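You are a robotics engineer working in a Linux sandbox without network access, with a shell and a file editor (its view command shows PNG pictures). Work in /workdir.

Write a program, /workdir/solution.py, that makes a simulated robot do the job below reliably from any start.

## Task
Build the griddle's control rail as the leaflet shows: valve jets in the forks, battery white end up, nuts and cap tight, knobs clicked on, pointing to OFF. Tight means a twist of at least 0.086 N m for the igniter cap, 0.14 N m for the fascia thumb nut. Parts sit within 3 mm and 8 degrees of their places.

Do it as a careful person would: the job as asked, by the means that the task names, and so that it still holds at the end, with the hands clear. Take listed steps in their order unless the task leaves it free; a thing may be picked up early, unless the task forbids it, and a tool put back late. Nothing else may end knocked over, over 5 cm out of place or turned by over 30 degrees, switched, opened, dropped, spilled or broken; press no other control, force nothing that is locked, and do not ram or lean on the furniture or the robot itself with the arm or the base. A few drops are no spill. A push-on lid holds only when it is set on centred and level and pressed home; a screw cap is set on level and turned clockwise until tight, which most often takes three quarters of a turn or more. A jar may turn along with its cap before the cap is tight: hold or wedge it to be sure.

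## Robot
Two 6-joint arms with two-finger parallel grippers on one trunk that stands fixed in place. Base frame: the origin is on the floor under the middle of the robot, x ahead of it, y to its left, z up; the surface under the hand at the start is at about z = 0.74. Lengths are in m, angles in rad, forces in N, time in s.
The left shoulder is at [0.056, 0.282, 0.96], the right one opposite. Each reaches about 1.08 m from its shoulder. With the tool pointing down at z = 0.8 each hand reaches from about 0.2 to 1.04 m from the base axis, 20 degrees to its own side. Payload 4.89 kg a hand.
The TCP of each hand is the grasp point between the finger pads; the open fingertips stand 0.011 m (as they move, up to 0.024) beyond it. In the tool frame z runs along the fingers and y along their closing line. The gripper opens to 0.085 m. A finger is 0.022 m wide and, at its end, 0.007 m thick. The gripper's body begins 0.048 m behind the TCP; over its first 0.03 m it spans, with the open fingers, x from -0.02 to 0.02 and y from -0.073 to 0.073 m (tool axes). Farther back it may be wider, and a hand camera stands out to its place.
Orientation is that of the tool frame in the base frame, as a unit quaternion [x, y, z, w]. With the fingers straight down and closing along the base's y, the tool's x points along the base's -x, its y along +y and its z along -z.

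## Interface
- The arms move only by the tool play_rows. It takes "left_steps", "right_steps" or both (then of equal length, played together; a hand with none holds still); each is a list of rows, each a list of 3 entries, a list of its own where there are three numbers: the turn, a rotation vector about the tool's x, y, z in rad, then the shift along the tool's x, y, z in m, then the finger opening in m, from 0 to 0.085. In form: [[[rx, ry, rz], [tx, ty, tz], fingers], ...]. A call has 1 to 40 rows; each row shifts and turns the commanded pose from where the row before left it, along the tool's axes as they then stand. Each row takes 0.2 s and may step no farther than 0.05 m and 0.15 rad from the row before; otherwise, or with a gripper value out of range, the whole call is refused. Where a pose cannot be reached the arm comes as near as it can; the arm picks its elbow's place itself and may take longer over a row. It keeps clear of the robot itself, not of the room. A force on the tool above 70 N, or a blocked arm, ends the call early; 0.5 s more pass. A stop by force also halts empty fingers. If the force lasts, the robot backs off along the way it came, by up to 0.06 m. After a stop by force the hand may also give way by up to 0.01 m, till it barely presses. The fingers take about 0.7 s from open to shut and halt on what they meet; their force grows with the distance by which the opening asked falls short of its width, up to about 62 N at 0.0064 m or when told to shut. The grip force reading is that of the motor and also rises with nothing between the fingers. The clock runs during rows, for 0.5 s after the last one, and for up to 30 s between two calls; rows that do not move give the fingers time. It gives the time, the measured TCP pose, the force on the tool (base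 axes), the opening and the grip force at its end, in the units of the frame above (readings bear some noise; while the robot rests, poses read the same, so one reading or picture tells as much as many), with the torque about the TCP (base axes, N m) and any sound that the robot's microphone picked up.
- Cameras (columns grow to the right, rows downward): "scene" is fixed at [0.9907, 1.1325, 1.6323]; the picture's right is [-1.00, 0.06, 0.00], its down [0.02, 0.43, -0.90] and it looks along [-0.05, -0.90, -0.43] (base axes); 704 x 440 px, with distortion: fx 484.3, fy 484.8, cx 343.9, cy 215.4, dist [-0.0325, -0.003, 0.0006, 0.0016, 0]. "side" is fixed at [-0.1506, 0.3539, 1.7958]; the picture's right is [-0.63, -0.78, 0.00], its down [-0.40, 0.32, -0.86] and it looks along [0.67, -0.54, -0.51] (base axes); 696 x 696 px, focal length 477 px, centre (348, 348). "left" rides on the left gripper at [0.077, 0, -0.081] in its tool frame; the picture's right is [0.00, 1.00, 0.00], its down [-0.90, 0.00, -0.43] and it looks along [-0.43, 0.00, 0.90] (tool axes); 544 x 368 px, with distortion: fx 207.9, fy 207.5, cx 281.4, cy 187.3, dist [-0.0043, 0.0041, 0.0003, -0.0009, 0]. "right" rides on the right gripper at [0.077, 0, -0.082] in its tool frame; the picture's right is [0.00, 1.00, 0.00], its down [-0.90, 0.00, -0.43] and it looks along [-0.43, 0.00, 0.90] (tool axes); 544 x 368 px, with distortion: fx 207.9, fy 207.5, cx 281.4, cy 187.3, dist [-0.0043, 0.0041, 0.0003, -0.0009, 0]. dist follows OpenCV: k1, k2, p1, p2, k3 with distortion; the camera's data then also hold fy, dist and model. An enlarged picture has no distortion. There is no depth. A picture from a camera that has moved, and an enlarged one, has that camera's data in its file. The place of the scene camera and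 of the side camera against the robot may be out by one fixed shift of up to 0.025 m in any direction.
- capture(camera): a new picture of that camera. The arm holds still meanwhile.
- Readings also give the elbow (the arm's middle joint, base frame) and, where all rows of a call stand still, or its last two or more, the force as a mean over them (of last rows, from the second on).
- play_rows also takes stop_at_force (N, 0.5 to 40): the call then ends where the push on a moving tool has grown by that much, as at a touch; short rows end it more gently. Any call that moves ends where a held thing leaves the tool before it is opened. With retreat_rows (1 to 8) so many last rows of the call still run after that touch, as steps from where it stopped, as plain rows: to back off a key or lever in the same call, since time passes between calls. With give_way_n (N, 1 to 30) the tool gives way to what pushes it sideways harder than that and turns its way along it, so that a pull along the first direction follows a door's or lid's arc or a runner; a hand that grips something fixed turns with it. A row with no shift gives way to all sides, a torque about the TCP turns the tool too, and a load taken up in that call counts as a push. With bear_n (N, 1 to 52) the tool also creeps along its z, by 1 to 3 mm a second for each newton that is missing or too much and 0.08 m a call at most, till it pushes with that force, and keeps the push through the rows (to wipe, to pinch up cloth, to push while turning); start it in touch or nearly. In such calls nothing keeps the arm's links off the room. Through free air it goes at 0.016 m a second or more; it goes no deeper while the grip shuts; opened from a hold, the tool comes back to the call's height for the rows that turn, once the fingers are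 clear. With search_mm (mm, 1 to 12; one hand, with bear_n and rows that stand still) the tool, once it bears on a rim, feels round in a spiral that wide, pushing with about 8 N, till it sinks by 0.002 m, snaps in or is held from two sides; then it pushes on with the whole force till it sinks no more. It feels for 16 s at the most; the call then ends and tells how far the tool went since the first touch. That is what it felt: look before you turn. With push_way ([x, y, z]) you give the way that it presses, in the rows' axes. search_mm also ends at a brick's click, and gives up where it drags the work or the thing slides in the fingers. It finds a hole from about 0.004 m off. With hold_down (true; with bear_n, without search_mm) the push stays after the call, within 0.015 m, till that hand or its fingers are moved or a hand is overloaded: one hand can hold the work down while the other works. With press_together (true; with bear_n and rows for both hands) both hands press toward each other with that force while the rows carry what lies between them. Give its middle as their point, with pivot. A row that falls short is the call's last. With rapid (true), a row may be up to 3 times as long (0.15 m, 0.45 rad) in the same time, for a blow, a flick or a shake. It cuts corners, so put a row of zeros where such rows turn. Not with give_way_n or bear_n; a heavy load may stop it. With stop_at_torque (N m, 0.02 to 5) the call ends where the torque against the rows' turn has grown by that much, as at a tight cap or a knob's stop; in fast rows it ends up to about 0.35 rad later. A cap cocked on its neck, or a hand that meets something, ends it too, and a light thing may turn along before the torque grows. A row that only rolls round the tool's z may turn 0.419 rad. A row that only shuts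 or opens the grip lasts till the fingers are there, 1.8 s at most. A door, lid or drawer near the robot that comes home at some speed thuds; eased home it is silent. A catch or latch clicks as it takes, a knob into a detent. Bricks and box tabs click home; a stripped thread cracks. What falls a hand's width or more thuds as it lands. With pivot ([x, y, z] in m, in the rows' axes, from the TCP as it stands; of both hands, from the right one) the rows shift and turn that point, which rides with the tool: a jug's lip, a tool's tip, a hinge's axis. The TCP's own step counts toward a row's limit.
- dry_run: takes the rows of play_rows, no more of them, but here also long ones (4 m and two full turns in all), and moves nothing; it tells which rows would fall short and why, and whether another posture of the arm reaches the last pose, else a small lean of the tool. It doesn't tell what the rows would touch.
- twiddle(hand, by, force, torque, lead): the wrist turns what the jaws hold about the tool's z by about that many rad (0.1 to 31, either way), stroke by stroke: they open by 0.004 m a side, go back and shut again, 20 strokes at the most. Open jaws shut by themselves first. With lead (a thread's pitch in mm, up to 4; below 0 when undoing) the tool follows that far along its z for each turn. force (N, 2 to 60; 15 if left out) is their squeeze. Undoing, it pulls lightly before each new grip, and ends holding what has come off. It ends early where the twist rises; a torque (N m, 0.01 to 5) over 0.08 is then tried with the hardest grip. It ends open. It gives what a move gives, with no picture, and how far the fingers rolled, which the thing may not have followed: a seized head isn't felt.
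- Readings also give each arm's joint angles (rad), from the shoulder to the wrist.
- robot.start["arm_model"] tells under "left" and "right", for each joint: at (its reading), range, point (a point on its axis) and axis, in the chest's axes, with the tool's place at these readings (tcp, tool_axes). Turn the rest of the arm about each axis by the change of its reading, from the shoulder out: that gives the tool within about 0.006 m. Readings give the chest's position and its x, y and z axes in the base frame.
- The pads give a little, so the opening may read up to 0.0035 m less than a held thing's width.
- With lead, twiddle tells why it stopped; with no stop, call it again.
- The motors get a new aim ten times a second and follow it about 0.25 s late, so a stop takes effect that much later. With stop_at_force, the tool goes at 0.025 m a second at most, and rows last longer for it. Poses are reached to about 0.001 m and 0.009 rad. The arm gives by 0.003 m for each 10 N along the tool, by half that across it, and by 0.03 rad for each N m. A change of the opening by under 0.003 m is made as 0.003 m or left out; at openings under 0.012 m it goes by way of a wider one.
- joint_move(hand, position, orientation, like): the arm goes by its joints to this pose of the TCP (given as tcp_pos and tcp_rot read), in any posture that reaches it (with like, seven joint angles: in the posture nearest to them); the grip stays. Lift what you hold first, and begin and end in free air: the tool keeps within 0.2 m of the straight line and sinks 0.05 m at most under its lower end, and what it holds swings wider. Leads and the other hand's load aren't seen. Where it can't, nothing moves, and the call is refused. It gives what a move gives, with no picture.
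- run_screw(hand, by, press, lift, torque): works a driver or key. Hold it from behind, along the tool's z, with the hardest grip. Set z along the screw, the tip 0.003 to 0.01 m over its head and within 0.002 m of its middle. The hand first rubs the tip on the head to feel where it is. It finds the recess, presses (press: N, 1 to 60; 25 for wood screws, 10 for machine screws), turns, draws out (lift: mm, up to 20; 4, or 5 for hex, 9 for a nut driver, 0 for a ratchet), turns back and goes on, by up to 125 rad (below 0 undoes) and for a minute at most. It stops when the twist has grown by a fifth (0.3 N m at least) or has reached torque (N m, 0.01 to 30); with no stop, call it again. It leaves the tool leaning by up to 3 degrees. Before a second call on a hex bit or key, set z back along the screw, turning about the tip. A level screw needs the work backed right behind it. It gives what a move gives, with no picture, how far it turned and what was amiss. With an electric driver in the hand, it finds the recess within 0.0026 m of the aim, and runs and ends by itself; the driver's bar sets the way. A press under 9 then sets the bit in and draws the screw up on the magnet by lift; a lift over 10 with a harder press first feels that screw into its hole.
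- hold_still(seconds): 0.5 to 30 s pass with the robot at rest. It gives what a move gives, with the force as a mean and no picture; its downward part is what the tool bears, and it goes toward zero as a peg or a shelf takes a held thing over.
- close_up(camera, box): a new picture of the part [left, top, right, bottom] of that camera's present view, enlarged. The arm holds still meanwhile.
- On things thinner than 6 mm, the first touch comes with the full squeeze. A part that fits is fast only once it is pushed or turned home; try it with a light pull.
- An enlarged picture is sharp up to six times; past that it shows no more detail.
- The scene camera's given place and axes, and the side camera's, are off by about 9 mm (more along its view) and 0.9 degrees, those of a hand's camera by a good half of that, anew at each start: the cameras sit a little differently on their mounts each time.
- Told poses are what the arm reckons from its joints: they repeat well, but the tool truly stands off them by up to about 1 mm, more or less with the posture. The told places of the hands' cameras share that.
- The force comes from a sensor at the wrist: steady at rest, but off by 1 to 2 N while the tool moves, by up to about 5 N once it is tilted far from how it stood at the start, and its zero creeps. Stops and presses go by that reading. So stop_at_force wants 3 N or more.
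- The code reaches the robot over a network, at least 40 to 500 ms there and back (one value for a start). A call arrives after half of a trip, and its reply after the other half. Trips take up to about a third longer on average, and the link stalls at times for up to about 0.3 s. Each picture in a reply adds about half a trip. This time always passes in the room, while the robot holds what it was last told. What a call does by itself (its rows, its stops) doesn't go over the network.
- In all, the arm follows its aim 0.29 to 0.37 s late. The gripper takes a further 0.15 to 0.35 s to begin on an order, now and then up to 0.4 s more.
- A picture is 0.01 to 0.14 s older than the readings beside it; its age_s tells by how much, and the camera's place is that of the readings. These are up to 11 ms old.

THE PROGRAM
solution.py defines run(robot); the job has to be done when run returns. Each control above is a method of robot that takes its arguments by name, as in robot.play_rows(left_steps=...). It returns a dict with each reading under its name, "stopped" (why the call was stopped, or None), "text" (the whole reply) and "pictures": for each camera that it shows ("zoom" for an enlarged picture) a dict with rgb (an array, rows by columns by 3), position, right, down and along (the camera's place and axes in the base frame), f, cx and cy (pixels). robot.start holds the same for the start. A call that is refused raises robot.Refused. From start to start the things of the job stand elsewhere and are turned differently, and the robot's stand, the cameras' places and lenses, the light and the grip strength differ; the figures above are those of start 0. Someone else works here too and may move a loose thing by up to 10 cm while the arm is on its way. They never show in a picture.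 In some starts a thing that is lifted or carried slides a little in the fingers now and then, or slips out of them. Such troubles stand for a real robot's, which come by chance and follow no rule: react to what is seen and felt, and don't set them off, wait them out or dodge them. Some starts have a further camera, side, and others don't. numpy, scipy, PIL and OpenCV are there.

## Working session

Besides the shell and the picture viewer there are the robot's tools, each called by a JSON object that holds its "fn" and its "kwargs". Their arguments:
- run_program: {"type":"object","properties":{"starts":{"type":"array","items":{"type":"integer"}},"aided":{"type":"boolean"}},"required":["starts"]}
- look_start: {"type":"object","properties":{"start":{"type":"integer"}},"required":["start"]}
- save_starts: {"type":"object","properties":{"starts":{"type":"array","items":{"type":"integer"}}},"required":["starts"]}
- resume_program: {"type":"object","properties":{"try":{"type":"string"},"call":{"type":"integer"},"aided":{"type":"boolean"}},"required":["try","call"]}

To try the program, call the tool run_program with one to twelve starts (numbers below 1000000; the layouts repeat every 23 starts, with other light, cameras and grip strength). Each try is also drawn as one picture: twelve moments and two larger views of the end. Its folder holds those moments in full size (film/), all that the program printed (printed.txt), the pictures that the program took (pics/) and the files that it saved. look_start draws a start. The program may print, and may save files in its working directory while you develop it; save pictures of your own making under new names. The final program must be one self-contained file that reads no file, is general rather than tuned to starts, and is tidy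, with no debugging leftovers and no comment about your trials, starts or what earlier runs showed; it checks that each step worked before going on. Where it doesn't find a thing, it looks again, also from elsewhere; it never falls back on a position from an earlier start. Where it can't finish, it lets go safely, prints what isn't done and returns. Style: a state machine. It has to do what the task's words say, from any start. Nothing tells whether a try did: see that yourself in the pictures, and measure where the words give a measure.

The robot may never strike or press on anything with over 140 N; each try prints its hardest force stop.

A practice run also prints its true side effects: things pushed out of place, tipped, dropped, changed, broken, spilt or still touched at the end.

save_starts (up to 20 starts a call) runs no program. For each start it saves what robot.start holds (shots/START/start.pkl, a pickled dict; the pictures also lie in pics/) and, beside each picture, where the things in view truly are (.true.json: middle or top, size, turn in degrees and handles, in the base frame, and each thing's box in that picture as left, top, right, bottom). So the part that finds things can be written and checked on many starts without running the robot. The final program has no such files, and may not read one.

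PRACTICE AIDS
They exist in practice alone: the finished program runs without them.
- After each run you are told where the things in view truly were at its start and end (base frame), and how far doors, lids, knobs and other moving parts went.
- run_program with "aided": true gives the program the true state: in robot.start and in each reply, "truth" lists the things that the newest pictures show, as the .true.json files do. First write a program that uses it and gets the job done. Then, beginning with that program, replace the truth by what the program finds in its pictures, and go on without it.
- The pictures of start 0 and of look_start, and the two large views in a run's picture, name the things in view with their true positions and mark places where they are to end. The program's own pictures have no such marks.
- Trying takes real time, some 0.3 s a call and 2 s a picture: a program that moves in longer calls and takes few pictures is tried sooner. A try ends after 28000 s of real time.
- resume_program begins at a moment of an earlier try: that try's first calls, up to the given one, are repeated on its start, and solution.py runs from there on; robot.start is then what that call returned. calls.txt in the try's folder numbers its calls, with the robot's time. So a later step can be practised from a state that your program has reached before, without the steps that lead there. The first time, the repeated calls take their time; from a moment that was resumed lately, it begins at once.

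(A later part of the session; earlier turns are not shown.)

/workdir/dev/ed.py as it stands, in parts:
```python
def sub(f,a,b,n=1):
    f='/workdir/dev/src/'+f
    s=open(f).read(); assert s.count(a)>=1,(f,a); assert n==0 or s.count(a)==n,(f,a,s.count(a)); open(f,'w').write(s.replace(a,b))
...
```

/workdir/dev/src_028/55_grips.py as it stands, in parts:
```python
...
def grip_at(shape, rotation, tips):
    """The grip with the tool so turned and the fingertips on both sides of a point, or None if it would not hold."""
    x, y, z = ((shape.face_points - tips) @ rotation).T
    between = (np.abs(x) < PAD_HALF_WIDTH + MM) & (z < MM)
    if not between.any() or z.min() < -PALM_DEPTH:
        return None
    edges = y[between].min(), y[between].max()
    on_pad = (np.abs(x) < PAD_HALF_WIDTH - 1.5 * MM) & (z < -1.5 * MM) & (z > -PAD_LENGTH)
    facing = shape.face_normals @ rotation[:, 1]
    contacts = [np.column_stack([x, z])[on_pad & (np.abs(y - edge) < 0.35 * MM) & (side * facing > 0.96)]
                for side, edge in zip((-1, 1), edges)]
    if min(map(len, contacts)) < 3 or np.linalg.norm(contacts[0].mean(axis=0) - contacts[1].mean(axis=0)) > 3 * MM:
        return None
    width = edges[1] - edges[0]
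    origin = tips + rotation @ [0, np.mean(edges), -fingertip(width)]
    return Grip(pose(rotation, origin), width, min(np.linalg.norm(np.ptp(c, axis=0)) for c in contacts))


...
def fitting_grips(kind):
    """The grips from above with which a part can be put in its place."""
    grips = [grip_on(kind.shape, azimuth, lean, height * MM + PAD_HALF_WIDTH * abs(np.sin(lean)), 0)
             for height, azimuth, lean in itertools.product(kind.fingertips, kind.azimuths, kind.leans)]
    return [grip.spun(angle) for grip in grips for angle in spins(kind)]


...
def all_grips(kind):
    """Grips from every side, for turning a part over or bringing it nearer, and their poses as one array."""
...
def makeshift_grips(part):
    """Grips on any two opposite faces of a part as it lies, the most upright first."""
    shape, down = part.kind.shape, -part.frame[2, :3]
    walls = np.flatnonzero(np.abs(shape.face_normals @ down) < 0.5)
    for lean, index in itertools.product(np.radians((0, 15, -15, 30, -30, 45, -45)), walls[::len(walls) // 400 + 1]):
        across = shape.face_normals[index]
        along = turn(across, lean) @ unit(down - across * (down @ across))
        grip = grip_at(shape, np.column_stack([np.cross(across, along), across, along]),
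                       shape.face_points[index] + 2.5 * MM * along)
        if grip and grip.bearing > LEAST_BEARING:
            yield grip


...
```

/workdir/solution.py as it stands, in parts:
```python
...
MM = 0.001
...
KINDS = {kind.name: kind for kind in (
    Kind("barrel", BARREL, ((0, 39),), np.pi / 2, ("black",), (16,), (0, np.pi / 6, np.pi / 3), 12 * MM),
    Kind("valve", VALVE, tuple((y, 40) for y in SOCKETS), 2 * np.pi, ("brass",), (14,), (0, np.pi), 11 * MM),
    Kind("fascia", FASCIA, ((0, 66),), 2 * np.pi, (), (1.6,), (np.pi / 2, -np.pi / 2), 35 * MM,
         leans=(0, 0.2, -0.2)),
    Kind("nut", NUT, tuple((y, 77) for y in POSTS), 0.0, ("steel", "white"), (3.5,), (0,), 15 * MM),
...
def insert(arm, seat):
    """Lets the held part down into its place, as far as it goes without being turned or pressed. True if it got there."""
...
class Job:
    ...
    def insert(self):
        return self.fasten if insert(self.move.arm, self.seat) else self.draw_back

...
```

```bash
cd /workdir/dev; cat src/77_haul.py src/80_assemble.py
```

```text
# --------------------------------------------------------------------------
# Where one hand cannot reach the fascia's middle, both hands bring it nearer: their shut fingers
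# lean forward and press on its ends
# --------------------------------------------------------------------------

HAUL_LIFT, HAUL_GAP, HAUL_GIVE, HAUL_PRESS = 6 * MM, 6 * MM, 12 * MM, 18
SHUT_FINGERS = block("black", (-11, 11), (-7.4, 7.4), (-6, fingertip(0) / MM)).corners


@dataclass
class Haul:
    """Each hand's pose in the fascia's frame, and the fascia's pose at the end."""
    part: Part
    holds: list
    target: np.ndarray


def inner_face(hold):
    """The corners of the shut fingertips that face the fascia, from the level of its underside."""
    corners = carry(hold, SHUT_FINGERS) - FASCIA_UNDERSIDE * Z
    return corners[np.argsort(np.sign(hold[1, 3]) * corners[:, 1])[:4]]


def at_end(hold, frame, bench):
    """A pose in the fascia's frame, shifted till the shut fingertips meet its end just off the ground."""
    for _ in range(3):
        corners = carry(frame @ hold, SHUT_FINGERS)
        hold = shifted(hold, (1.2 * MM - np.min(corners[:, 2] - bench.ground(corners, 3 * MM))) * Z)
        inner = inner_face(hold)
        cut = np.array([inner[inner[:, 2].argmin()]]
                       + [a + (b - a) * a[2] / (a[2] - b[2]) for a in inner for b in inner if a[2] < 0 < b[2]])
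        middle = (cut[:, 0].min() + cut[:, 0].max()) / 2
        hold = shifted(hold, (0.05 * frame[2, 0] - middle, np.sign(hold[1, 3]) * FASCIA_END - cut[-1, 1], 0))
    return hold


def end_holds(arm, frame, bench):
    """The poses, in the fascia's frame, at which a hand can press on the end on its side; the most upright first."""
    facing = np.sign(frame[1, 1])
    end = facing * arm.side
    attitudes = sorted(itertools.product(np.arange(0, 1, 0.12), (0.08, 0.16, 0.33), np.arange(4)),
                       key=lambda angles: angles[0] + angles[1] + 0.1 * (angles[2] % 2))
    holds = (at_end(pose(turn(X, -end * outward) @ turn(Y, -facing * forward) @ turn(Z, azimuth * np.pi / 2) @ TOOL_DOWN,
                         (0, end * FASCIA_END, 0.02)), frame, bench) for forward, outward, azimuth in attitudes)
    return [hold for hold in holds if inner_face(hold)[:, 2].min() < -1.5 * MM]


def beside(tool, frame, distance):
    """A hand's pose moved outward, along the fascia."""
    return shifted(tool, distance * frame[:3, 1] * np.sign((tool - frame)[:3, 3] @ frame[:3, 1]))


def haul_way(start, target):
    """Up, across and down. The fascia keeps whatever lean it has until it is let go."""
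    yaw = angle_about(Z, start[:3, 1], target[:3, 1])
    end = pose(turn(Z, yaw) @ start[:3, :3], target[:3, 3])
    end = shifted(end, (target[2, 3] - FASCIA.lowest(end)) * Z)
    level = max(FASCIA.lowest(start), target[2, 3]) + HAUL_LIFT
    return [start] + [shifted(frame, (level - FASCIA.lowest(frame)) * Z) for frame in (start, end)] + [end]


def plan_haul(planner):
    """The shortest haul to where one hand can take the fascia; failing that, one that goes part of the way."""
    crew, room, start = planner.crew, planner.room, planner.part.frame
    bench = crew.bench

    def is_free(frame):
        return room.off_things(FASCIA, frame, 6 * MM) >= 6 * MM

    def bears(arm, hold, frame, margin):
        return (room.takes_shut(arm, frame @ hold, margin)
                and arm.kinematics.reaches(beside(frame @ hold, frame, -HAUL_GIVE)))

    def comes(arm, hold, frame, margin):
        tool = beside(frame @ hold, frame, HAUL_GAP)
        return room.takes_shut(arm, tool, margin) and room.takes_shut(arm, shifted(tool, 0.05 * Z), margin)

    holds = [[hold for hold in end_holds(arm, start, bench) if not bench.shuns(start @ hold)
              and bears(arm, hold, start, MARGINS[1]) and comes(arm, hold, start, MARGINS[1])] for arm in crew.arms]
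    if start[2, 2] < 0.9 or not all(holds):
        return None
    rotation = bench.rail[:3, :3] @ turn(Z, np.pi * (start[1, 1] < 0))
    places = Grid(bench.board, (0.087, 0.145), (-0.3, 0.3), 0.01).points[:, ::2].reshape(-1, 3)
    targets = [pose(rotation, place) for place in places if is_free(pose(rotation, place))]
    ready = [target for target in sorted(targets, key=lambda target: gap(target, start))
             if all(planner.direct(shifted(target, offset), MARGINS[0]) for offset in (0.004 * X, -0.004 * X))]

    def to_go(frame):
        return min((gap(frame, target) for target in ready), default=0)

    for target in ready + sorted((target for target in targets if 0 < to_go(target) < to_go(start) - 0.015), key=to_go):
        _, lifted, across, end = haul_way(start, target)
        frames = [end] + [blend(lifted, across, share) for share in np.linspace(1, 0, 6)]
        if all(map(is_free, frames[:-1])):
            chosen = [next((hold for hold in choice if comes(arm, hold, end, MARGINS[0])
                            and all(bears(arm, hold, frame, MARGINS[0]) for frame in frames)), None)
                      for arm, choice in zip(crew.arms, holds)]
            if all(hold is not None for hold in chosen):
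                return Haul(planner.part, chosen, target)
    return None


def flank(crew, haul):
    """Looks at the fascia's ends and sets a hand down beside each. Returns the holds as they now are."""
    part, bench, views = haul.part, crew.bench, []
    for arm, hold in zip(crew.arms, haul.holds):
        arm.opening = 0.0
        crew.travel(arm, shifted(beside(part.frame @ hold, part.frame, HAUL_GAP), 0.05 * Z), alone=not views)
        views.append(arm.look(ball(carry(part.frame, hold[:3, 3] * [0, 0.85, 0]), 0.09)))
    refind(part, views, bench)
    part.frame = rested(part.frame, bench)
    holds = [at_end(hold, part.frame, bench) for hold in haul.holds]
    for arm, hold in zip(crew.arms, holds):
        tool = beside(part.frame @ hold, part.frame, HAUL_GAP)
        arm.go(shifted(tool, 0.04 * Z))
        if arm.touch(shifted(tool, 0.002 * Z), 6, step=0.005):
            bench.shunned.append(part.frame @ hold)
            raise Setback("the fingers met something beside the fascia")
        arm.follow([tool])
    return holds


def carry_out(crew, haul):
    """Presses the fascia between both hands, carries it and draws the hands off."""
    part, bench, (left, right) = haul.part, crew.bench, crew.arms
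    tools = [part.frame @ hold for hold in flank(crew, haul)]
    way = haul_way(part.frame, haul.target)
    frames = [way[0]] + [frame for start, end in zip(way, way[1:]) for frame in left.line(start, end, 0.005)]
    stretches = [[way[0]] * 7] + [frames[first:first + Arm.MOST_ROWS + 1]
                                  for first in range(0, len(frames) - 1, Arm.MOST_ROWS)]
    crew.play_both([arm.line(arm.aim, tool, 1) * 2 for arm, tool in zip(crew.arms, tools)])
    bench.loose.remove(part)
    for since, *ahead in stretches:
        crew.play_both([[frame @ inverse(since) @ arm.aim for frame in ahead] for arm in crew.arms],
                       bear_n=HAUL_PRESS, press_together=True)
        trace("span", 1000 * (gap(left.tool, right.tool) - gap(*tools)))  #dev
        if gap(left.tool, right.tool) < gap(*tools) - HAUL_GIVE:
            bench.shunned += tools
            raise Setback("the fascia slipped from between the hands")
    crew.play_both([[beside(arm.aim, way[-1], share * 0.012) for share in (0.3, 0.6, 1, 1)] for arm in crew.arms])
    crew.play_both([[shifted(arm.aim, share * 0.06 * Z) for share in (0.3, 0.6, 1)] for arm in crew.arms])
    part.frame = haul.target
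    bench.loose.append(part)

# --------------------------------------------------------------------------
# Putting parts in their places
# --------------------------------------------------------------------------

SEATED, SLIDING_FORCE = 4.5 * MM, 10
# How high over its seat a part may come to rest before it is screwed or pressed home.
RESTS = {"nut": 11 * MM, "cap": 8 * MM, "knob": 7 * MM}
# A thread's pitch and its length, and the twist that counts as tight.
THREADS = {"nut": (1 * MM, 6 * MM, 0.14), "cap": (2 * MM, 4 * MM, 0.086)}


def check_assembly(crew):
    """Looks at both ends of the rail and at its middle, to know how it stands before the fascia goes on."""
    bench, views = crew.bench, []
    for y in (0.12, -0.12):
        point = carry(bench.rail, (0, y, 0.06))
        views += crew.close_views(point, 0.085, count=1)
    track_assembly(bench, views, bench.rail[:3, 3], slack(1e-4, 0.02, 0.005, 0.001), (5, 3, 2, 1.3, 0.8, 0.6))


def present(crew, move):
    """Holds the part beside and above its seat, measures both in one picture, and returns the seat."""
    arm, bench, kind, seat = move.arm, crew.bench, move.part.kind, move.target
    tool = seat @ inverse(arm.held.frame)
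    aside = -0.09 * seat[:3, 0] if kind.name == "fascia" else -0.03 * tool[:3, 0]
    hover = shifted(tool, (kind.entry + HOVER) * Z + aside)
    hover[:3, 3] = arm.kinematics.drawn_in(hover[:3, 3], hover[:3, 2])[0]
    crew.travel(arm, hover)
    view = arm.look(kind.shape.surround(arm.tool @ arm.held.frame, 0.012), ball(seat[:3, 3] + 0.01 * Z, 0.04))
    measure_hold(arm, view)
    held, before = (kind.shape, view.tool @ arm.held.frame), bench.rail
    snap("present", view, bench.assembly() + [held])  #dev
    seat = track_assembly(bench, [view], seat[:3, 3], slack(1e-4, 0.0005, 0.003, 0.001), (4, 3, 2, 1.3, 0.8, 0.6),
                          [held]) @ seat
    move.target = bench.rail @ inverse(before) @ move.target
    if kind.name != "fascia":
        shape, frame = counterpart(bench, seat)
        others = [held] + [body for body in bench.assembly() if body[1] is not frame]
        lifted = [(shape, shifted(frame, (seat - move.target)[:3, 3]))]
        motion = displacement(lifted, pose(None, seat[:3, 3]), [view], slack(1e-4, 1e-4, 0.001, 1e-5), (1.3, 0.8, 0.6), others)
        trace("counterpart", tw(seat, motion @ seat))  #dev
        seat = motion @ seat
    snap("present", view, bench.assembly() + [held])  #dev
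    return seat


def counterpart(bench, seat):
    """The body that a part meets at its seat: a valve or the barrel, or else the rail."""
    below = [part for part in bench.fitted if part.kind.name in ("valve", "barrel")
             and np.linalg.norm((part.frame - seat)[:2, 3]) < 0.01]
    return below[0].body if below else (RAIL, bench.rail)


def height_over(arm, seat):
    return float(((arm.tool @ arm.held.frame)[:3, 3] - seat[:3, 3]) @ Z)


def lower(arm, seat, depth, force=4):
    """Brings the held part over its seat and down until it touches, or to that height above the seat."""
    tool = aligned(arm, seat)
    arm.go(shifted(tool, max(arm.aim[2, 3] - tool[2, 3], 0) * Z))
    arm.go(shifted(tool, (arm.held.kind.entry + 0.006) * Z))
    arm.follow([shifted(tool, (arm.held.kind.entry + 0.005) * Z)])
    return arm.touch(shifted(tool, depth * Z), force, step=0.002)


def is_down(arm, seat, height):
    """Whether the held part is as low as that over its seat. One that seems too high may only have slid in the fingers."""
    if height_over(arm, seat) > height:
        check_hold(arm)
    trace("height", hh(arm, seat))  #dev
    return height_over(arm, seat) < height


def press(arm, force):
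    """Goes on down until the held part bears with that force."""
    for _ in range(3):
        arm.bear(force, rows=6)
        if arm.force[2] > 0.6 * force:
            return


def ease(arm):
    arm.bear(2, rows=6)


def sink(arm, seat, height):
    """Lets the held part slide down to that height over its seat, feeling for the way in where it has to."""
    lower(arm, seat, -3 * MM)
    trace("touch", hh(arm, seat))  #dev
    press(arm, SLIDING_FORCE)
    if is_down(arm, seat, height):
        return True
    arm.bear(SLIDING_FORCE, search_mm=4)
    press(arm, SLIDING_FORCE)
    return is_down(arm, seat, height)


def drop_in(arm, seat):
    """Feeds the battery into the barrel as far as the fingers allow."""
    drop = arm.held.kind.drop
    if lower(arm, seat, drop) and not is_down(arm, seat, drop + 8 * MM):
        arm.bear(5, search_mm=3)
        ease(arm)
    return is_down(arm, seat, drop + 8 * MM)


def insert(arm, seat):
    """Lets the held part down into its place, as far as it goes without being turned or pressed. True if it got there."""
    if arm.held.kind.drop:
        return drop_in(arm, seat)
    down = sink(arm, seat, RESTS.get(arm.held.kind.name, SEATED))
    ease(arm)
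    return down or "snap" in arm.heard


def recentre(arm, tool):
    """Takes the open fingers back to the thread's axis."""
    arm.follow(arm.sweep(arm.aim, tool))


def regrip(arm, seat, height):
    """Lets go of a nut or the cap at that height over its seat and sets the fingers evenly round it, however it has slid."""
    kind, tool = arm.held.kind, aligned(arm, seat)
    tool = pose(swing(tool[:3, 2], -Z) @ tool[:3, :3], seat[:3, 3] + fitting_grips(kind)[0].tool[2, 3] * Z)
    tool = tool @ pose(None, -arm.off_centre * Y)
    arm.set_fingers(opening_for(arm.width, MARGINS[0]))
    recentre(arm, shifted(tool, height * Z))
    arm.held = Part(kind, inverse(tool) @ seat)


def tighten(arm, upright, wanted):
    """Turns on with the hardest grip until the wrist feels the wanted twist. Returns the most that it felt."""
    opening, twists = arm.opening, []
    for _ in range(3):
        arm.set_fingers(0)
        unloaded = arm.moment[2]
        for _ in range(5):
            arm.play([arm.aim @ pose(turn(Z, angle)) for angle in (0.06, 0.12, 0.18)], loaded=True)
            twists.append(arm.moment[2] - unloaded)
            if len(twists) > 1 and min(twists[-2:]) > wanted:
                break
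        arm.set_fingers(opening)
        recentre(arm, upright)
        trace("twists", np.round(twists, 2))  #dev
        if min(twists[-2:]) > wanted:
            break
    return sorted(twists)[-2]


def screw_home(arm, seat):
    """Turns a nut or the cap that rests on its thread until it is tight. One that binds early is undone again."""
    pitch, length, tight = THREADS[arm.held.kind.name]
    height = min(height_over(arm, seat), length)
    regrip(arm, seat, max(height, 1.5 * MM))
    lowest = aligned(arm, seat)
    for _ in range(4):
        stopped = arm.twiddle(by=2 * np.pi * np.clip(height / pitch + 1, 1.5, 3), force=15, torque=tight, lead=pitch / MM)
        height -= pitch * abs(arm.reply["fingers rolled"]) / (2 * np.pi)
        upright = shifted(lowest, max(height, 1.5 * MM) * Z)
        recentre(arm, upright)
        trace("twiddled", hh(arm, seat), height)  #dev
        if stopped and height < 1.2 * MM:
            break
    if height < 1.2 * MM and tighten(arm, upright, tight + 0.05) > tight:
        return True
    unscrew(arm, pitch)
    return False


def unscrew(arm, pitch):
    """Undoes a nut or the cap until it is off its thread and in the fingers."""
    replies = (arm.twiddle(by=-31, force=30, lead=-pitch / MM) for _ in range(5))
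    if "come off" not in next(filter(None, replies), ""):
        raise Setback(f"the {arm.held.kind.name} does not come off its thread")
    arm.set_fingers(0)


def click_home(arm, seat):
    """Presses a knob onto its stem until it snaps on. Where nothing is heard, a light pull tells whether it did."""
    for force in (22, 34, 44, 52):
        if "snap" not in arm.heard:
            arm.bear(force, rows=6)
    trace("pressed", hh(arm, seat), arm.heard)  #dev
    ease(arm)
    return "snap" in arm.heard or arm.touch(shifted(arm.aim, 8 * MM * Z), 4, step=0.001)


FASTENINGS = {"nut": screw_home, "cap": screw_home, "knob": click_home}


def as_seen(part, views, bench, heights=(0,)):
    """A part where the views show it best: in its place, or at about one of some heights over it."""
    shape, seat = part.body
    others = bench.bodies(without=[part])
    frames = [respun(shape, fit(shape, shifted(seat, height * Z), views, slack(0.02, 0.05, 0.002, 0.002), others=others),
                     views, others) for height in heights]
    best = max((Part(part.kind, frame, edge_support(shape, frame, views, others)) for frame in frames),
               key=lambda seen: seen.score)
    trace("after", round(best.score, 2), tw(seat, best.frame))  #dev
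    snap("after", views[0], [best.body] + others)  #dev
    return best


def is_seated(part, seat):
    offset = (part.frame - seat)[:3, 3]
    return (part.score > FAIR_SCORE and np.linalg.norm(offset[:2]) < 2.5 * MM and abs(offset[2]) < 3.5 * MM
            and np.linalg.norm(turn_between(seat, part.frame) * [1, 1, part.kind.period > 0]) < 0.075)


def take_hold(crew, move, part):
    """Shuts the fingers on a part that is on the rail."""
    move.arm.opening = opening_for(move.grip.width, MARGINS[1])
    crew.travel(move.arm, backed(part.frame @ move.grip.tool, STANDOFF))
    close_on(move.arm, part, move.grip, MARGINS[1])


def turn_to_off(crew, move, knob):
    """Turns a knob that has snapped on askew until it points the right way."""
    arm = move.arm
    take_hold(crew, move, knob)
    turned = arm.aim @ pose(turn(Z, -turn_between(knob.frame, move.target)[2]))
    arm.play(arm.line(arm.aim, turned) + [turned], loaded=True, stop_at_torque=0.2)
    let_go(arm, MARGINS[1])
```

```bash
cd /workdir/dev; cat src/90_job.py src/48_bench.py exp/devlog.py
```

```text
# --------------------------------------------------------------------------
# The job
# --------------------------------------------------------------------------

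MOST_SETBACKS, MOST_ATTEMPTS, MOST_MOVES = 8, 3, 8
Stage = enum.IntEnum("Stage", "LOOSE LINED_UP INSERTED FASTENED")


class Job:
    """The state machine. Each state is a method that returns the next one; a setback leads to recover."""

    def __init__(self, robot):
        self.robot, self.crew = robot, Crew(robot)
        self.move = self.seat = self.seen = None
        self.stage = Stage.LOOSE  # how far the part of that move has come
        self.unchecked = None  # that part, while it is taken to be in its place but has not been seen there
        self.setbacks = self.attempts = self.moves = 0  # since a part was last fitted

    def run(self):
        state = self.look_round
        while state is not None:
            trace("STATE", state.__name__)  #dev
            try:
                state = state()
            except Exception as setback:  # a refused call or a picture that fits nothing counts as one too
                print(f"{state.__name__}: {setback}")
                trace("SETBACK", setback if isinstance(setback, Setback) else "UNEXPECTED " + __import__("traceback").format_exc())  #dev
                self.setbacks += 1
                state = self.recover if self.setbacks <= MOST_SETBACKS else self.give_up

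    def undone(self):
        bench = self.crew.bench
        return [kind for kind in KINDS.values() if bench is None or bench.open_seats(kind)]

    def look_round(self):
        crew, views = self.crew, self.crew.survey()
        if crew.bench is None:
            crew.find_bench(views)
        else:
            find_assembly(crew.bench, views)
        crew.take_stock(views, thorough=self.setbacks > 1)
        for p in crew.bench.loose: trace("HAVE", describe(p))  #dev
        truth_of(self.robot, "")  #dev
        return self.examine if self.unchecked else self.choose

    def choose(self):
        if not self.undone():
            return self.finish
        self.moves, self.attempts = self.moves + 1, 0
        if self.moves > MOST_MOVES + self.setbacks:
            self.moves = 0
            raise Setback("moving parts about leads nowhere")
        self.move = plan_step(self.crew, self.undone()[0])
        trace("MOVE", describe(self.move.part), isinstance(self.move, Move) and (self.move.arm.hand, self.move.final, self.move.margin), self.move.target[:3, 3])  #dev
        return self.haul if isinstance(self.move, Haul) else self.pick

    def haul(self):
        carry_out(self.crew, self.move)
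        return self.choose

    def pick(self):
        move = self.move
        if move.part.kind.name == "fascia":
            before = self.crew.bench.rail
            check_assembly(self.crew)
            move.target = self.crew.bench.rail @ inverse(before) @ move.target
        pick_up(self.crew, move)
        return self.line_up if move.final else self.set_down

    def set_down(self):
        put_down(self.crew, self.move.arm, self.move.target)
        return self.choose

    def line_up(self):
        self.seat, self.stage = present(self.crew, self.move), Stage.LINED_UP
        return self.insert

    def insert(self):
        return self.fasten if insert(self.move.arm, self.seat) else self.draw_back

    def fasten(self):
        self.stage, fastening = Stage.INSERTED, FASTENINGS.get(self.move.part.kind.name)
        return self.draw_back if fastening and not fastening(self.move.arm, self.seat) else self.release

    def draw_back(self):
        """Lifts the part off its place for another attempt, unless the rail would come along."""
        arm, kind = self.move.arm, self.move.part.kind
        self.stage, self.attempts = Stage.LINED_UP, self.attempts + 1
        if arm.touch(shifted(arm.aim, (kind.entry + HOVER - height_over(arm, self.seat)) * Z), 8):
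            self.stage = Stage.INSERTED
            raise Setback(f"the {kind.name} is stuck at its place")
        if self.attempts >= MOST_ATTEMPTS:
            raise Setback(f"the {kind.name} does not go into its place")
        return self.line_up

    def release(self):
        self.stage = Stage.FASTENED
        let_go(self.move.arm, MARGINS[1])
        self.take_as_placed()
        return self.verify

    def verify(self):
        """Looks at the part from where the hand stands."""
        part = self.unchecked
        view = self.move.arm.look(part.kind.shape.surround(part.frame, 0.02))
        truth_of(self.robot, self.move.part.kind.name, "rail")  #dev
        return self.tick_off if is_seated(as_seen(part, [view], self.crew.bench), part.frame) else self.examine

    def examine(self):
        """In doubt, looks at the part's place from two sides, and at the rail too."""
        bench, part, kind = self.crew.bench, self.unchecked, self.unchecked.kind
        views = list(self.crew.close_views(part.centre, 0.08, arm=self.move.arm))
        track_assembly(bench, views, part.centre, slack(1e-4, 0.02, 0.005, 0.001), (6, 4, 3, 2, 1.3, 0.8, 0.6))
        self.seen, self.move.target = as_seen(part, views, bench, np.arange(0, kind.entry, 3 * MM)), part.frame
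        fast = self.stage is Stage.FASTENED or kind.name not in FASTENINGS
        if fast and is_seated(self.seen, part.frame):
            return self.tick_off
        self.attempts += 1
        if self.seen.score < FAIR_SCORE or self.attempts > MOST_ATTEMPTS:
            self.take_as_loose()
            raise Setback(f"the {kind.name} is not seen in its place")
        spun = part.frame @ pose(turn(Z, turn_between(part.frame, self.seen.frame)[2]))
        return self.turn_knob if fast and kind.name == "knob" and is_seated(self.seen, spun) else self.take_again

    def turn_knob(self):
        turn_to_off(self.crew, self.move, self.seen)
        return self.verify

    def take_again(self):
        """Takes hold of a part that rests at its place, to fasten it or to put it in anew."""
        move, offset = self.move, (self.seen.frame - self.move.target)[:3, 3]
        take_hold(self.crew, move, self.seen)
        self.take_as_loose()
        self.seat = shifted(move.target, offset * [1, 1, 0])
        return self.fasten if offset[2] < RESTS.get(move.part.kind.name, -np.inf) else self.draw_back

    def tick_off(self):
        trace("DONE", self.move.part.kind.name)  #dev
        save_state(self.crew, f"state{len(self.crew.bench.fitted)}.pk")  #dev
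        self.unchecked, self.stage = None, Stage.LOOSE
        self.setbacks = self.moves = 0
        return self.choose

    def recover(self):
        """Frees the hands and looks round anew. A part that had come as far as its place may have stayed there."""
        self.free_hands()
        if self.unchecked:
            self.attempts += 1
            if self.attempts > MOST_ATTEMPTS:
                self.take_as_loose()
        elif self.stage is not Stage.LOOSE:
            self.attempts = 0
            self.take_as_placed()
        return self.look_round

    def take_as_placed(self):
        self.unchecked = Part(self.move.part.kind, self.move.target)
        self.crew.bench.fitted.append(self.unchecked)

    def take_as_loose(self):
        self.crew.bench.fitted.remove(self.unchecked)
        self.unchecked, self.stage = None, Stage.LOOSE

    def free_hands(self):
        """Lifts the hands. A part that is in its place is left there, any other is put back where it was taken."""
        reply = self.robot.hold_still(seconds=0.5)
        for arm in self.crew.arms:
            arm.resync(reply)
            if self.stage >= Stage.INSERTED and arm is self.move.arm and (arm.held or not arm.opening):
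                let_go(arm, MARGINS[1])
            if arm.held:
                held, arm.held = arm.held, None
                arm.set_fingers(0)
                arm.held = held if arm.width > EMPTY_WIDTH else None
            if arm.held:
                home = self.move.part.frame @ self.move.grip.tool
                if np.linalg.norm((arm.tool - home)[:2, 3]) > 0.015:
                    lift(arm)
                    self.crew.travel(arm, shifted(home, 0.05 * Z))
                leave(arm)
            lift(arm)

    def finish(self):
        for arm in self.crew.arms:
            self.crew.park(arm)
        print("The control rail is built.")

    def give_up(self):
        arms = self.crew.arms
        for step in (self.free_hands, *(functools.partial(action, arm) for action in (leave, self.crew.park) for arm in arms)):
            try:
                step()
            except Exception as setback:
                print(f"give_up: {setback}")
        print("Not done: " + ", ".join(kind.name for kind in self.undone()))


def run(robot):
    robot = Logged(robot)  #dev
    Job(robot).run()

# --------------------------------------------------------------------------
# The bench: what is known to be where
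# --------------------------------------------------------------------------

class Bench:
    """The table, the board with the rail, and the parts found so far."""

    def __init__(self, board, rail, views):
        self.board, self.rail = board, rail
        self.loose, self.fitted = [], []
        self.shunned = []  # tool poses at which a grip has failed
        self.table_span = self._table_span(views)

    def _table_span(self, views):
        grid = Grid(shifted(self.board, -BOARD_HEIGHT * Z), (-0.4, 0.21), (-0.9, 0.9), 0.004)
        x, y = grid.local[..., 0], grid.local[..., 1]
        top = within(x, y, BOARD_SPAN, 0.012)
        for view in views:
            colours, shown = grid.lay(view, colours_of(view.balanced()))
            alike = likeness(colours)
            top |= shown & (alike[MATERIALS.index("wood")] > alike[MATERIALS.index("other")] + 2.5)
        rows = ndimage.binary_closing(top[:, np.abs(y[0]) < 0.4].mean(axis=1) > 0.5, iterations=2)
        columns = ndimage.binary_closing(top[np.abs(x[:, 0]) < 0.14].mean(axis=0) > 0.4, iterations=2)
        spans = []
        for inside, places in ((rows, x[:, 0]), (columns, y[0])):
            runs, _ = ndimage.label(inside)
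            run = places[runs == runs[np.abs(places).argmin()]]
            spans.append((run.min() / MM, run.max() / MM))
        return spans

    @property
    def level(self):
        return self.board[2, 3]

    def local(self, points):
        return carry(inverse(self.board), points)

    def over(self, spans, points, margin):
        local = self.local(points)
        return within(local[..., 0], local[..., 1], spans, margin)

    def on_board(self, points, margin=0.0):
        return self.over(BOARD_SPAN, points, margin)

    def on_table(self, points, margin=0.0):
        return self.over(self.table_span, points, margin)

    def ground(self, points, margin=0.0):
        return self.level - BOARD_HEIGHT * ~self.on_board(points, margin)

    @property
    def cover(self):
        """The fascia, once it is on the rail."""
        return next((part for part in self.fitted if part.kind.name == "fascia"), None)

    @property
    def deck(self):
        """The spans, in the rail's frame, and the level of the top of what is built so far."""
        return (FASCIA_SPAN, self.cover.frame[2, 3] + FASCIA_TOP) if self.cover else (BAR_SPAN, self.level + BAR_TOP)

    def footing(self, points):
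        """The level on which things at those points would rest: the table, the board or the deck."""
        (spans, top), (x, y, _) = self.deck, carry(inverse(self.rail), points).T
        return np.where(within(x, y, spans, -2 * MM) & (points[:, 2] > top - 8 * MM), top, self.ground(points, -MM))

    def clearance(self, shape, frame):
        """How far a shape floats above its footing."""
        points = carry(frame, np.vstack([shape.corners, shape.edge_points]))
        return float(np.min(points[:, 2] - self.footing(points)))

    def shuns(self, tool):
        return any(gap(tool, failed) < 6 * MM and np.abs(np.diag(failed[:3, :3].T @ tool[:3, :3])).min() > 0.9
                   for failed in self.shunned)

    def bodies(self, without=()):
        """Everything that stands on the table or the board, as shapes with their poses."""
        return ([(RAIL, self.rail), (STANDS, self.board)]
                + [part.body for part in self.loose + self.fitted if part not in without])

    def assembly(self):
        return [(RAIL, self.rail)] + [part.body for part in self.fitted]

    def move_assembly(self, motion):
        """Takes note that the rail, which only stands on the board, has slid with all that is on it."""
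        rail = flattened(motion @ self.rail, self.level)
        for part in self.fitted:
            part.frame = rail @ inverse(self.rail) @ part.frame
        self.rail = rail

    def missing(self, kind):
        return max(len(kind.places) - sum(part.kind is kind for part in self.loose + self.fitted), 0)

    def admit(self, doubtful):
        """Makes up for missing parts with the likeliest of some doubtful ones; a failed grip there counts against one."""
        def likelihood(part):
            return part.score - 0.05 * sum(np.linalg.norm(tool[:3, 3] - part.centre) < 0.04 for tool in self.shunned)

        for part in sorted(doubtful, key=likelihood, reverse=True):
            if self.missing(part.kind) and all(np.linalg.norm(part.centre - other.centre) > 0.012 for other in self.loose):
                self.loose.append(part)

    def open_seats(self, kind):
        seats = [self.rail @ pose(None, (0, y * MM, z * MM)) for y, z in kind.places]
        return [seat for seat in seats if not any(part.kind is kind and gap(part.frame, seat) < 0.02
                                                  for part in self.fitted)]

# ---- dev only ----
import pickle, re, time as _time, os as _os
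np.set_printoptions(precision=4, suppress=True, linewidth=200)
_log=open('log.txt','w',buffering=1); _n=[0]
def trace(*a): print(f'[{_n[0]}]',*[round(float(x),4) if isinstance(x,(float,np.floating)) else x for x in a],file=_log)
def tw(a,b): return np.r_[np.degrees(turn_between(a,b)),1000*(b[:3,3]-a[:3,3])].round(2)
def describe(p):
    if p is None: return 'none'
    return f"{p.kind.name} {np.round(carry(p.frame,(p.kind.shape.corners.min(0)+p.kind.shape.corners.max(0))/2)*1000,1)} yaw {np.degrees(np.arctan2(p.frame[1,0],p.frame[0,0])):.1f} tilt {np.degrees(p.tilt):.1f} s {p.score:.2f}"
class Logged:
    def __init__(s,r): s.r=r; s.start=r.start; s.Refused=r.Refused; s.truth=r.start.get('truth'); pickle.dump({**r.start,'pictures':{h:{**r.start['pictures'][h],'rgb':np.zeros(r.start['pictures'][h]['rgb'].shape[:2]+(0,))} for h in HANDS if h in r.start.get('pictures',{})}},open('start.pk','wb'))
    def __getattr__(s,name):
        f=getattr(s.r,name)
        def g(**k):
            _n[0]+=1; r=f(**k)
            if 'truth' in r: s.truth=r['truth']
            h=k.get('hand') or k.get('camera') or ('left' if 'left_steps' in k else 'right')
            o={a:b for a,b in k.items() if not a.endswith('_steps') and a not in('hand','camera','push_way')}
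            if name in('close_up','capture'): trace('   *',name,h,f"t={r.get('time')}"); return r
            loud=name!='play_rows' or o or r['stopped']
            txt=' | '.join(l for l in r['text'].splitlines() if l and not l.startswith(('left_','right_','time','chest','truth','left joints allow','right joints allow')))
            trace('   >' if loud else '   .',name if name!='play_rows' else len(k.get(h+'_steps',[])),h[0],o or '',np.round(np.array(r[h+'_tcp_pos'])*1000,1),'F',np.round(r[h+'_ft_force'],1),'M',np.round(r[h+'_moment'],2),'w',r[h+'_opening'],re.sub(r'head pan, tilt: \[[^]]*\]|; the commanded pose[^|]*','',txt)[:500])
            return r
        return g
def save_state(crew,name='state.pk',**more):
    b=crew.bench
    pickle.dump(dict(board=b.board,rail=b.rail,span=b.table_span,loose=[(p.kind.name,p.frame) for p in b.loose],fitted=[(p.kind.name,p.frame) for p in b.fitted],
        cams=[(a.camera.mount,a.camera.correction,a.camera.gains,a.camera.focal,a.camera.middle,a.camera.size) for a in crew.arms],kin=[a.kinematics.__dict__ for a in crew.arms],call=_n[0],**more),open(name,'wb'))
    trace('SAVED',name)
def load_state(robot,path):
    s=pickle.load(open(path,'rb')); crew=Crew.__new__(Crew); crew.arms=[]; crew.surveys=1
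    rep=robot.hold_still(seconds=0.5)
    for h,c,k in zip(HANDS,s['cams'],s['kin']):
        a=Arm.__new__(Arm); a.robot,a.hand,a.reply=robot,h,rep; a.kinematics=Kinematics.__new__(Kinematics); a.kinematics.__dict__=k
        a.aim,a.doubt,a.opening,a.side,a.held=a.tool,1.0,min(a.width,WIDE_OPEN),(1 if h=='left' else -1),None; a.heard=''; a.off_centre=0.0
        a.camera=Camera.__new__(Camera); a.camera.mount,a.camera.correction,a.camera.gains,a.camera.focal,a.camera.middle,a.camera.size=c; crew.arms.append(a)
    b=crew.bench=Bench.__new__(Bench); b.board,b.rail,b.table_span=s.get('board',s['rail']),s['rail'],s['span']
    b.shunned=[]; b.loose=[Part(KINDS[n],f) for n,f in s['loose']]; b.fitted=[Part(KINDS[n],f) for n,f in s['fitted']]
    _n[0]=s['call']+1
    return crew,s
def snap(name,view,items):
    im=view.rgb.copy()
    for k,(shape,frame) in enumerate(items):
        e=Edges.of(shape,frame,view,items[:k]+items[k+1:]).seek(0.7*MM)
        for p,s in zip(e.pixels,e.support()): cv2.circle(im,tuple(np.round(p*16).astype(int)),14,(0,255,0) if s>0.5 else (255,0,255),-1,cv2.LINE_AA,4)
    cv2.imwrite(f'{name}_{_n[0]}.jpg',im[...,::-1])
def truth_of(robot,*names):
    trace('truth',[(t['name'],t['centre'],t.get('yaw'),t.get('tilt'),t.get('foot_top_z')) for t in robot.truth or [] if any(n in t['name'] for n in names)])
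def hh(arm,seat): return round(1000*height_over(arm,seat),2), (1000*((arm.tool@arm.held.frame)[:2,3]-seat[:2,3])).round(2), np.degrees(turn_between(seat,arm.tool@arm.held.frame)).round(2)

def keep(name,view,**k):
    c=view.camera
    pickle.dump(dict(png=cv2.imencode('.png',view.rgb)[1],told=view.told,focal=view.focal,middle=view.middle,opening=view.opening,cam=(c.mount,c.correction,c.gains,c.focal,c.middle,c.size),**k),open(f'{name}_{_n[0]}.pk','wb'))
```

```bash
cd /workdir/dev; cat src/25_parts.py; cat ed.py; cat exp/none.py
```

```text
# --------------------------------------------------------------------------
# The parts. Each frame has its origin under the part's middle; on the finished rail all frames are
# parallel, with x toward the forks and y toward the gas inlet.
# --------------------------------------------------------------------------

SOCKETS = (145, 80, -80, -145)
POSTS = (195, -195)
BOARD_HEIGHT = 12 * MM
WIDE_OPEN = 85 * MM
BOARD_SPAN, NAME_PLATE = ((-150, 180), (-420, 420)), ((-149, -130), (316, 420))
BAR_SPAN, FASCIA_SPAN = ((-16, 16), (-210, 210)), ((-29, 29), (-215, 215))
BAR_TOP, FASCIA_END, FASCIA_TOP, FASCIA_UNDERSIDE, DIAL_PITCH = 39 * MM, 215 * MM, 10.8 * MM, 9.3 * MM, 65 * MM


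def rail_pieces():
    pieces = [block("black", *BAR_SPAN, (15, 39), 1.0),
              block("steel", (-16, 16), (-16, 16), (39, 51)),
              lathe("brass", (210, 11), (220, 11), at=(0, 0, 27), axis=Y, sides=6, outlined=False),
              lathe("brass", (220, 7), (236, 7), at=(0, 0, 27), axis=Y, sides=12, outlined=False)]
    for side in (-1, 1):
        pieces += [stroke((13.8 * side, -13, 51), (13.8 * side, 13, 51)),
                   stroke((-13, 13.8 * side, 51), (13, 13.8 * side, 51)),
                   block("steel", (-50, 50), (170 * side - 14.7, 170 * side + 14.7), (0, 3))]
    for y in SOCKETS:
        pieces += [lathe("brass", (39, 11.9), (51, 11.9), at=(0, y, 0)), rim(6.6, (0, y, 50)), rim(7.7, (0, y, 51)),
                   block("steel", (24.3, 31.7), (y + 5.7, y + 8.7), (39, 61.3)),
                   block("steel", (24.3, 31.7), (y - 8.7, y - 5.7), (39, 61.3)),
                   block("steel", (16, 32), (y - 9, y + 9), (36, 39), outlined=False)]
    for y in POSTS:
        pieces += [lathe("steel", (39, 8), (75, 8), at=(0, y, 0)),
                   lathe("steel", (75, 2.8), (91.2, 2.8), (92, 2.0), at=(0, y, 0), sides=12)]
    return pieces


def fascia_pieces():
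    pieces = [block("sage", *FASCIA_SPAN, (0, 10.8)), rim(11.4, (0, 0, 10.8))]
    for y in SOCKETS:
        pieces += [rim(5.5, (0, y, 10.8)), rim(28, (0, y, 10.8))]
    return pieces + [rim(3.5, (0, y, 10.8)) for y in POSTS]


RAIL = Shape(*rail_pieces(), spacing=2)
FASCIA = Shape(*fascia_pieces(), spacing=3, most_per_edge=28,
               hollow=Shape(block("other", (-27, 27), (-216, 216), (-1, 9)), spacing=20))
MAT = Shape(block("mat", *(np.array(BOARD_SPAN) + (2, -2)), (-0.4, 0)), spacing=12)
VALVE = Shape(lathe("brass", (0, 5.5), (0.8, 6.3), (11, 6.3)),
              block("brass", (-10.9, 10.9), (-10.9, 10.9), (11, 33), 1.8),
              lathe("brass", (33, 4), (60.3, 4), (61.3, 3), sides=16),
              lathe("brass", (11, 4.4), (32, 4.4), at=(0, 0, 17), axis=X, sides=16),
              lathe("brass", (32.6, 4.8), (40.8, 4.8), at=(0, 0, 17), axis=X, sides=16))
BARREL = Shape(block("black", (-13, 13), (-13, 13), (0, 12)),
               lathe("black", (12, 13.5), (33.2, 13.5), (34, 12.7)),
               lathe("black", (34, 10.5), (52.2, 10.5), (52.9, 9.8)), rim(8.4, (0, 0, 52.9)))
BATTERY = Shape(lathe("green", (0, 6.95), (35, 6.95)), lathe("white", (35, 6.95), (47.9, 6.95), (48.4, 6.45)),
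                lathe("steel", (48.4, 2.5), (50, 2.5), sides=12))
CAP = Shape(lathe("black", (0, 14.6), (21.8, 14.6), (22.7, 13.8)),
            lathe("red", (22.7, 11.1), (24.5, 11.1), (27.5, 8.1)), rim(11.3, (0, 0, 0), -Z))
NUT = Shape(lathe("steel", (0, 6.6), (3.8, 6.6)), lathe("steel", (3.8, 10.85), (13.5, 10.85)),
            rim(3.4, (0, 0, 13.5)), rim(3.4, (0, 0, 0), -Z))
KNOB = Shape(lathe("brown", (0, 17.9), (4.8, 17.9), (6.5, 16.1)),
             lathe("brown", (6.5, 12.1), (23.2, 12.1), (25.2, 10.1)),
             block("brown", (9, 19.2), (-4.4, 4.4), (6, 23.3), 1.3),
             block("white", (0, 11.5), (-1.6, 1.6), (25.2, 25.7)),
             block("white", (12, 18), (-1.6, 1.6), (23.3, 23.8)), rim(4.6, (0, 0, 0), -Z))
STANDS = Shape(*[lathe("beech", (0, 14.4), (12, 14.4), at=(x, y, 0), sides=16)
                 for x, y in itertools.product((-70, 30), (280, 355))],
               lathe("beech", (0, 14.9), (14, 14.9), at=(-105, 70, 0), sides=16), spacing=3)


@dataclass(frozen=True, eq=False)
class Kind:
    name: str
    shape: Shape
    places: tuple      # the (y, z) of each one on the finished rail
    period: float      # the turn about its axis that leaves it the same, or zero if any turn does
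    telltales: tuple   # the materials that give it away in a picture
    fingertips: tuple  # how far down it the fingers may reach to put it in its place
    azimuths: tuple    # and from which sides
    entry: float       # how far above its place it first meets its counterpart
    drop: float = 0.0  # how far above its place it is let go
    leans: tuple = (0,)  # how far the tool may lean against its axis
    standing: tuple = (0,)  # the tilts at which it may be let go to end up standing
    lying: float = np.pi / 2  # its tilt when it lies on its side


KINDS = {kind.name: kind for kind in (
    Kind("barrel", BARREL, ((0, 39),), np.pi / 2, ("black",), (16,), (0, np.pi / 6, np.pi / 3), 12 * MM),
    Kind("valve", VALVE, tuple((y, 40) for y in SOCKETS), 2 * np.pi, ("brass",), (14,), (0, np.pi), 11 * MM),
    Kind("fascia", FASCIA, ((0, 66),), 2 * np.pi, (), (1.6,), (np.pi / 2, -np.pi / 2), 35 * MM,
         leans=(0, 0.2, -0.2)),
    Kind("nut", NUT, tuple((y, 77) for y in POSTS), 0.0, ("steel", "white"), (3.5,), (0,), 15 * MM),
    Kind("battery", BATTERY, ((0, 52),), 0.0, ("green", "white"), (36,), (0,), 40 * MM, 7 * MM),
    Kind("cap", CAP, ((0, 82),), 0.0, ("black", "red"), (6, 13.7), (0,), 14 * MM),
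    Kind("knob", KNOB, tuple((y, 81) for y in SOCKETS), 2 * np.pi, ("brown",), (9, 13.7),
         tuple(side + turned for turned in (np.pi / 16, -np.pi / 16) for side in (0, np.pi)), 21 * MM,
         standing=(0, 0.3, 0.55), lying=np.radians(111)))}


@dataclass(eq=False)
class Part:
    kind: Kind
    frame: np.ndarray
    score: float = 0.0

    @property
    def body(self):
        return self.kind.shape, self.frame

    @property
    def centre(self):
        return carry(self.frame, self.kind.shape.centre)

    @property
    def tilt(self):
        return angle_between(self.frame[:3, 2], Z)

    def distances(self, points):
        return self.kind.shape.depths(carry(inverse(self.frame), points))


def fingertip(opening):
    """How far the fingertips stand beyond the TCP."""
    return np.sqrt(0.0575 ** 2 - (opening / 2 - 0.0055) ** 2) - 0.0332


def link(width, *corners):
    """A flat link of the gripper from its (y, z) outline."""
    return Solid(np.array([(x, y, z) for x in (-width, width) for y, z in corners]) * MM, "black", False)


@functools.cache
def _gripper(opening, fingers_only):
    pad, tip = opening / 2, fingertip(opening * MM) / MM
    knee = 55.2 + 6.9 * opening / 85, -63.5 - 23.8 * opening / 85
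    pieces = [block("black", (-31, 31), (-38, 38), (-95, -65), 8, False),
              lathe("black", (-240, 52), (-80, 52), sides=12, outlined=False),
              Solid(np.array([(x, y, z) for x, z in ((56, -87), (97, -68), (108, -92), (66, -112), (35, -125))
                              for y in (-45, 45)]) * MM, "other", False)]
    for side in (-1, 1):
        outlines = [(11, (pad, tip), (pad + 7.3, tip), (pad + 8.5, tip - 38), (pad, tip - 38)),
                    (13.5, (pad + 5, tip - 20), (pad + 12, tip - 22), (pad + 31, tip - 48), (pad + 28, tip - 57),
                     (pad + 2, tip - 48)),
                    (19.5, (pad + 2, tip - 42), (pad + 12, tip - 40), (20, -80), (8, -76)),
                    (9, (pad + 21, tip - 52), (pad + 30, tip - 46), (knee[0] + 7, knee[1]), (knee[0], knee[1] - 7),
                     (30, -90))]
        pieces += [link(width, *[(side * y, z) for y, z in corners]) for width, *corners in outlines]
    return Shape(*pieces[3 * fingers_only:], spacing=5)


def gripper_shape(opening, fingers_only=False):
    return _gripper(round(opening / MM), fingers_only)

def sub(f,a,b,n=1):
    f='/workdir/dev/src/'+f
    s=open(f).read(); assert s.count(a)>=1,(f,a); assert n==0 or s.count(a)==n,(f,a,s.count(a)); open(f,'w').write(s.replace(a,b))
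def between(f,a,b):
    s=open('/workdir/dev/src/'+f).read(); i=s.index(a); j=s.index(b,i) if b else len(s); return s[i:j]
def rep(f,a,b,new): sub(f,between(f,a,b),new)
```

```bash
cd /workdir/dev; ./build.sh dev/exp/none.py; cat > _z.py <<'E'
import sys; sys.path.insert(0,'/workdir')
import solution as S, numpy as np
for k in S.KINDS.values():
    if k.name=='fascia': print(k.name,len(S.fitting_grips(k))); continue
    g,_=S.all_grips(k); print(k.name,len(S.fitting_grips(k)),len(g))
E
cd /tmp && python3 /workdir/dev/_z.py; cd /workdir/dev; python3 - <<'E'
import sys; sys.path.insert(0,'/workdir/dev')
from ed import *
sub('55_grips.py','''    if min(map(len, contacts)) < 3 or np.linalg.norm(contacts[0].mean(axis=0) - contacts[1].mean(axis=0)) > 3 * MM:
        return None''','''    if (any(len(contact) < 3 or contact[:, 1].min() > -2.5 * MM for contact in contacts)
            or np.linalg.norm(contacts[0].mean(axis=0) - contacts[1].mean(axis=0)) > 3 * MM):
        return None''')
sub('55_grips.py','shape.face_points[index] + 2.5 * MM * along','shape.face_points[index] + 3 * MM * along')
E
./build.sh dev/exp/none.py; cd /tmp && python3 /workdir/dev/_z.py
```

```text
2882 solution.py
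barrel 12 8088
valve 2 3402
fascia 6
nut 24 18504
battery 24 20352
cap 48 20160
knob 8 7910
2883 solution.py
barrel 12 8088
valve 2 3384
fascia 6
nut 24 18504
battery 24 20256
cap 48 20088
knob 8 7910
```

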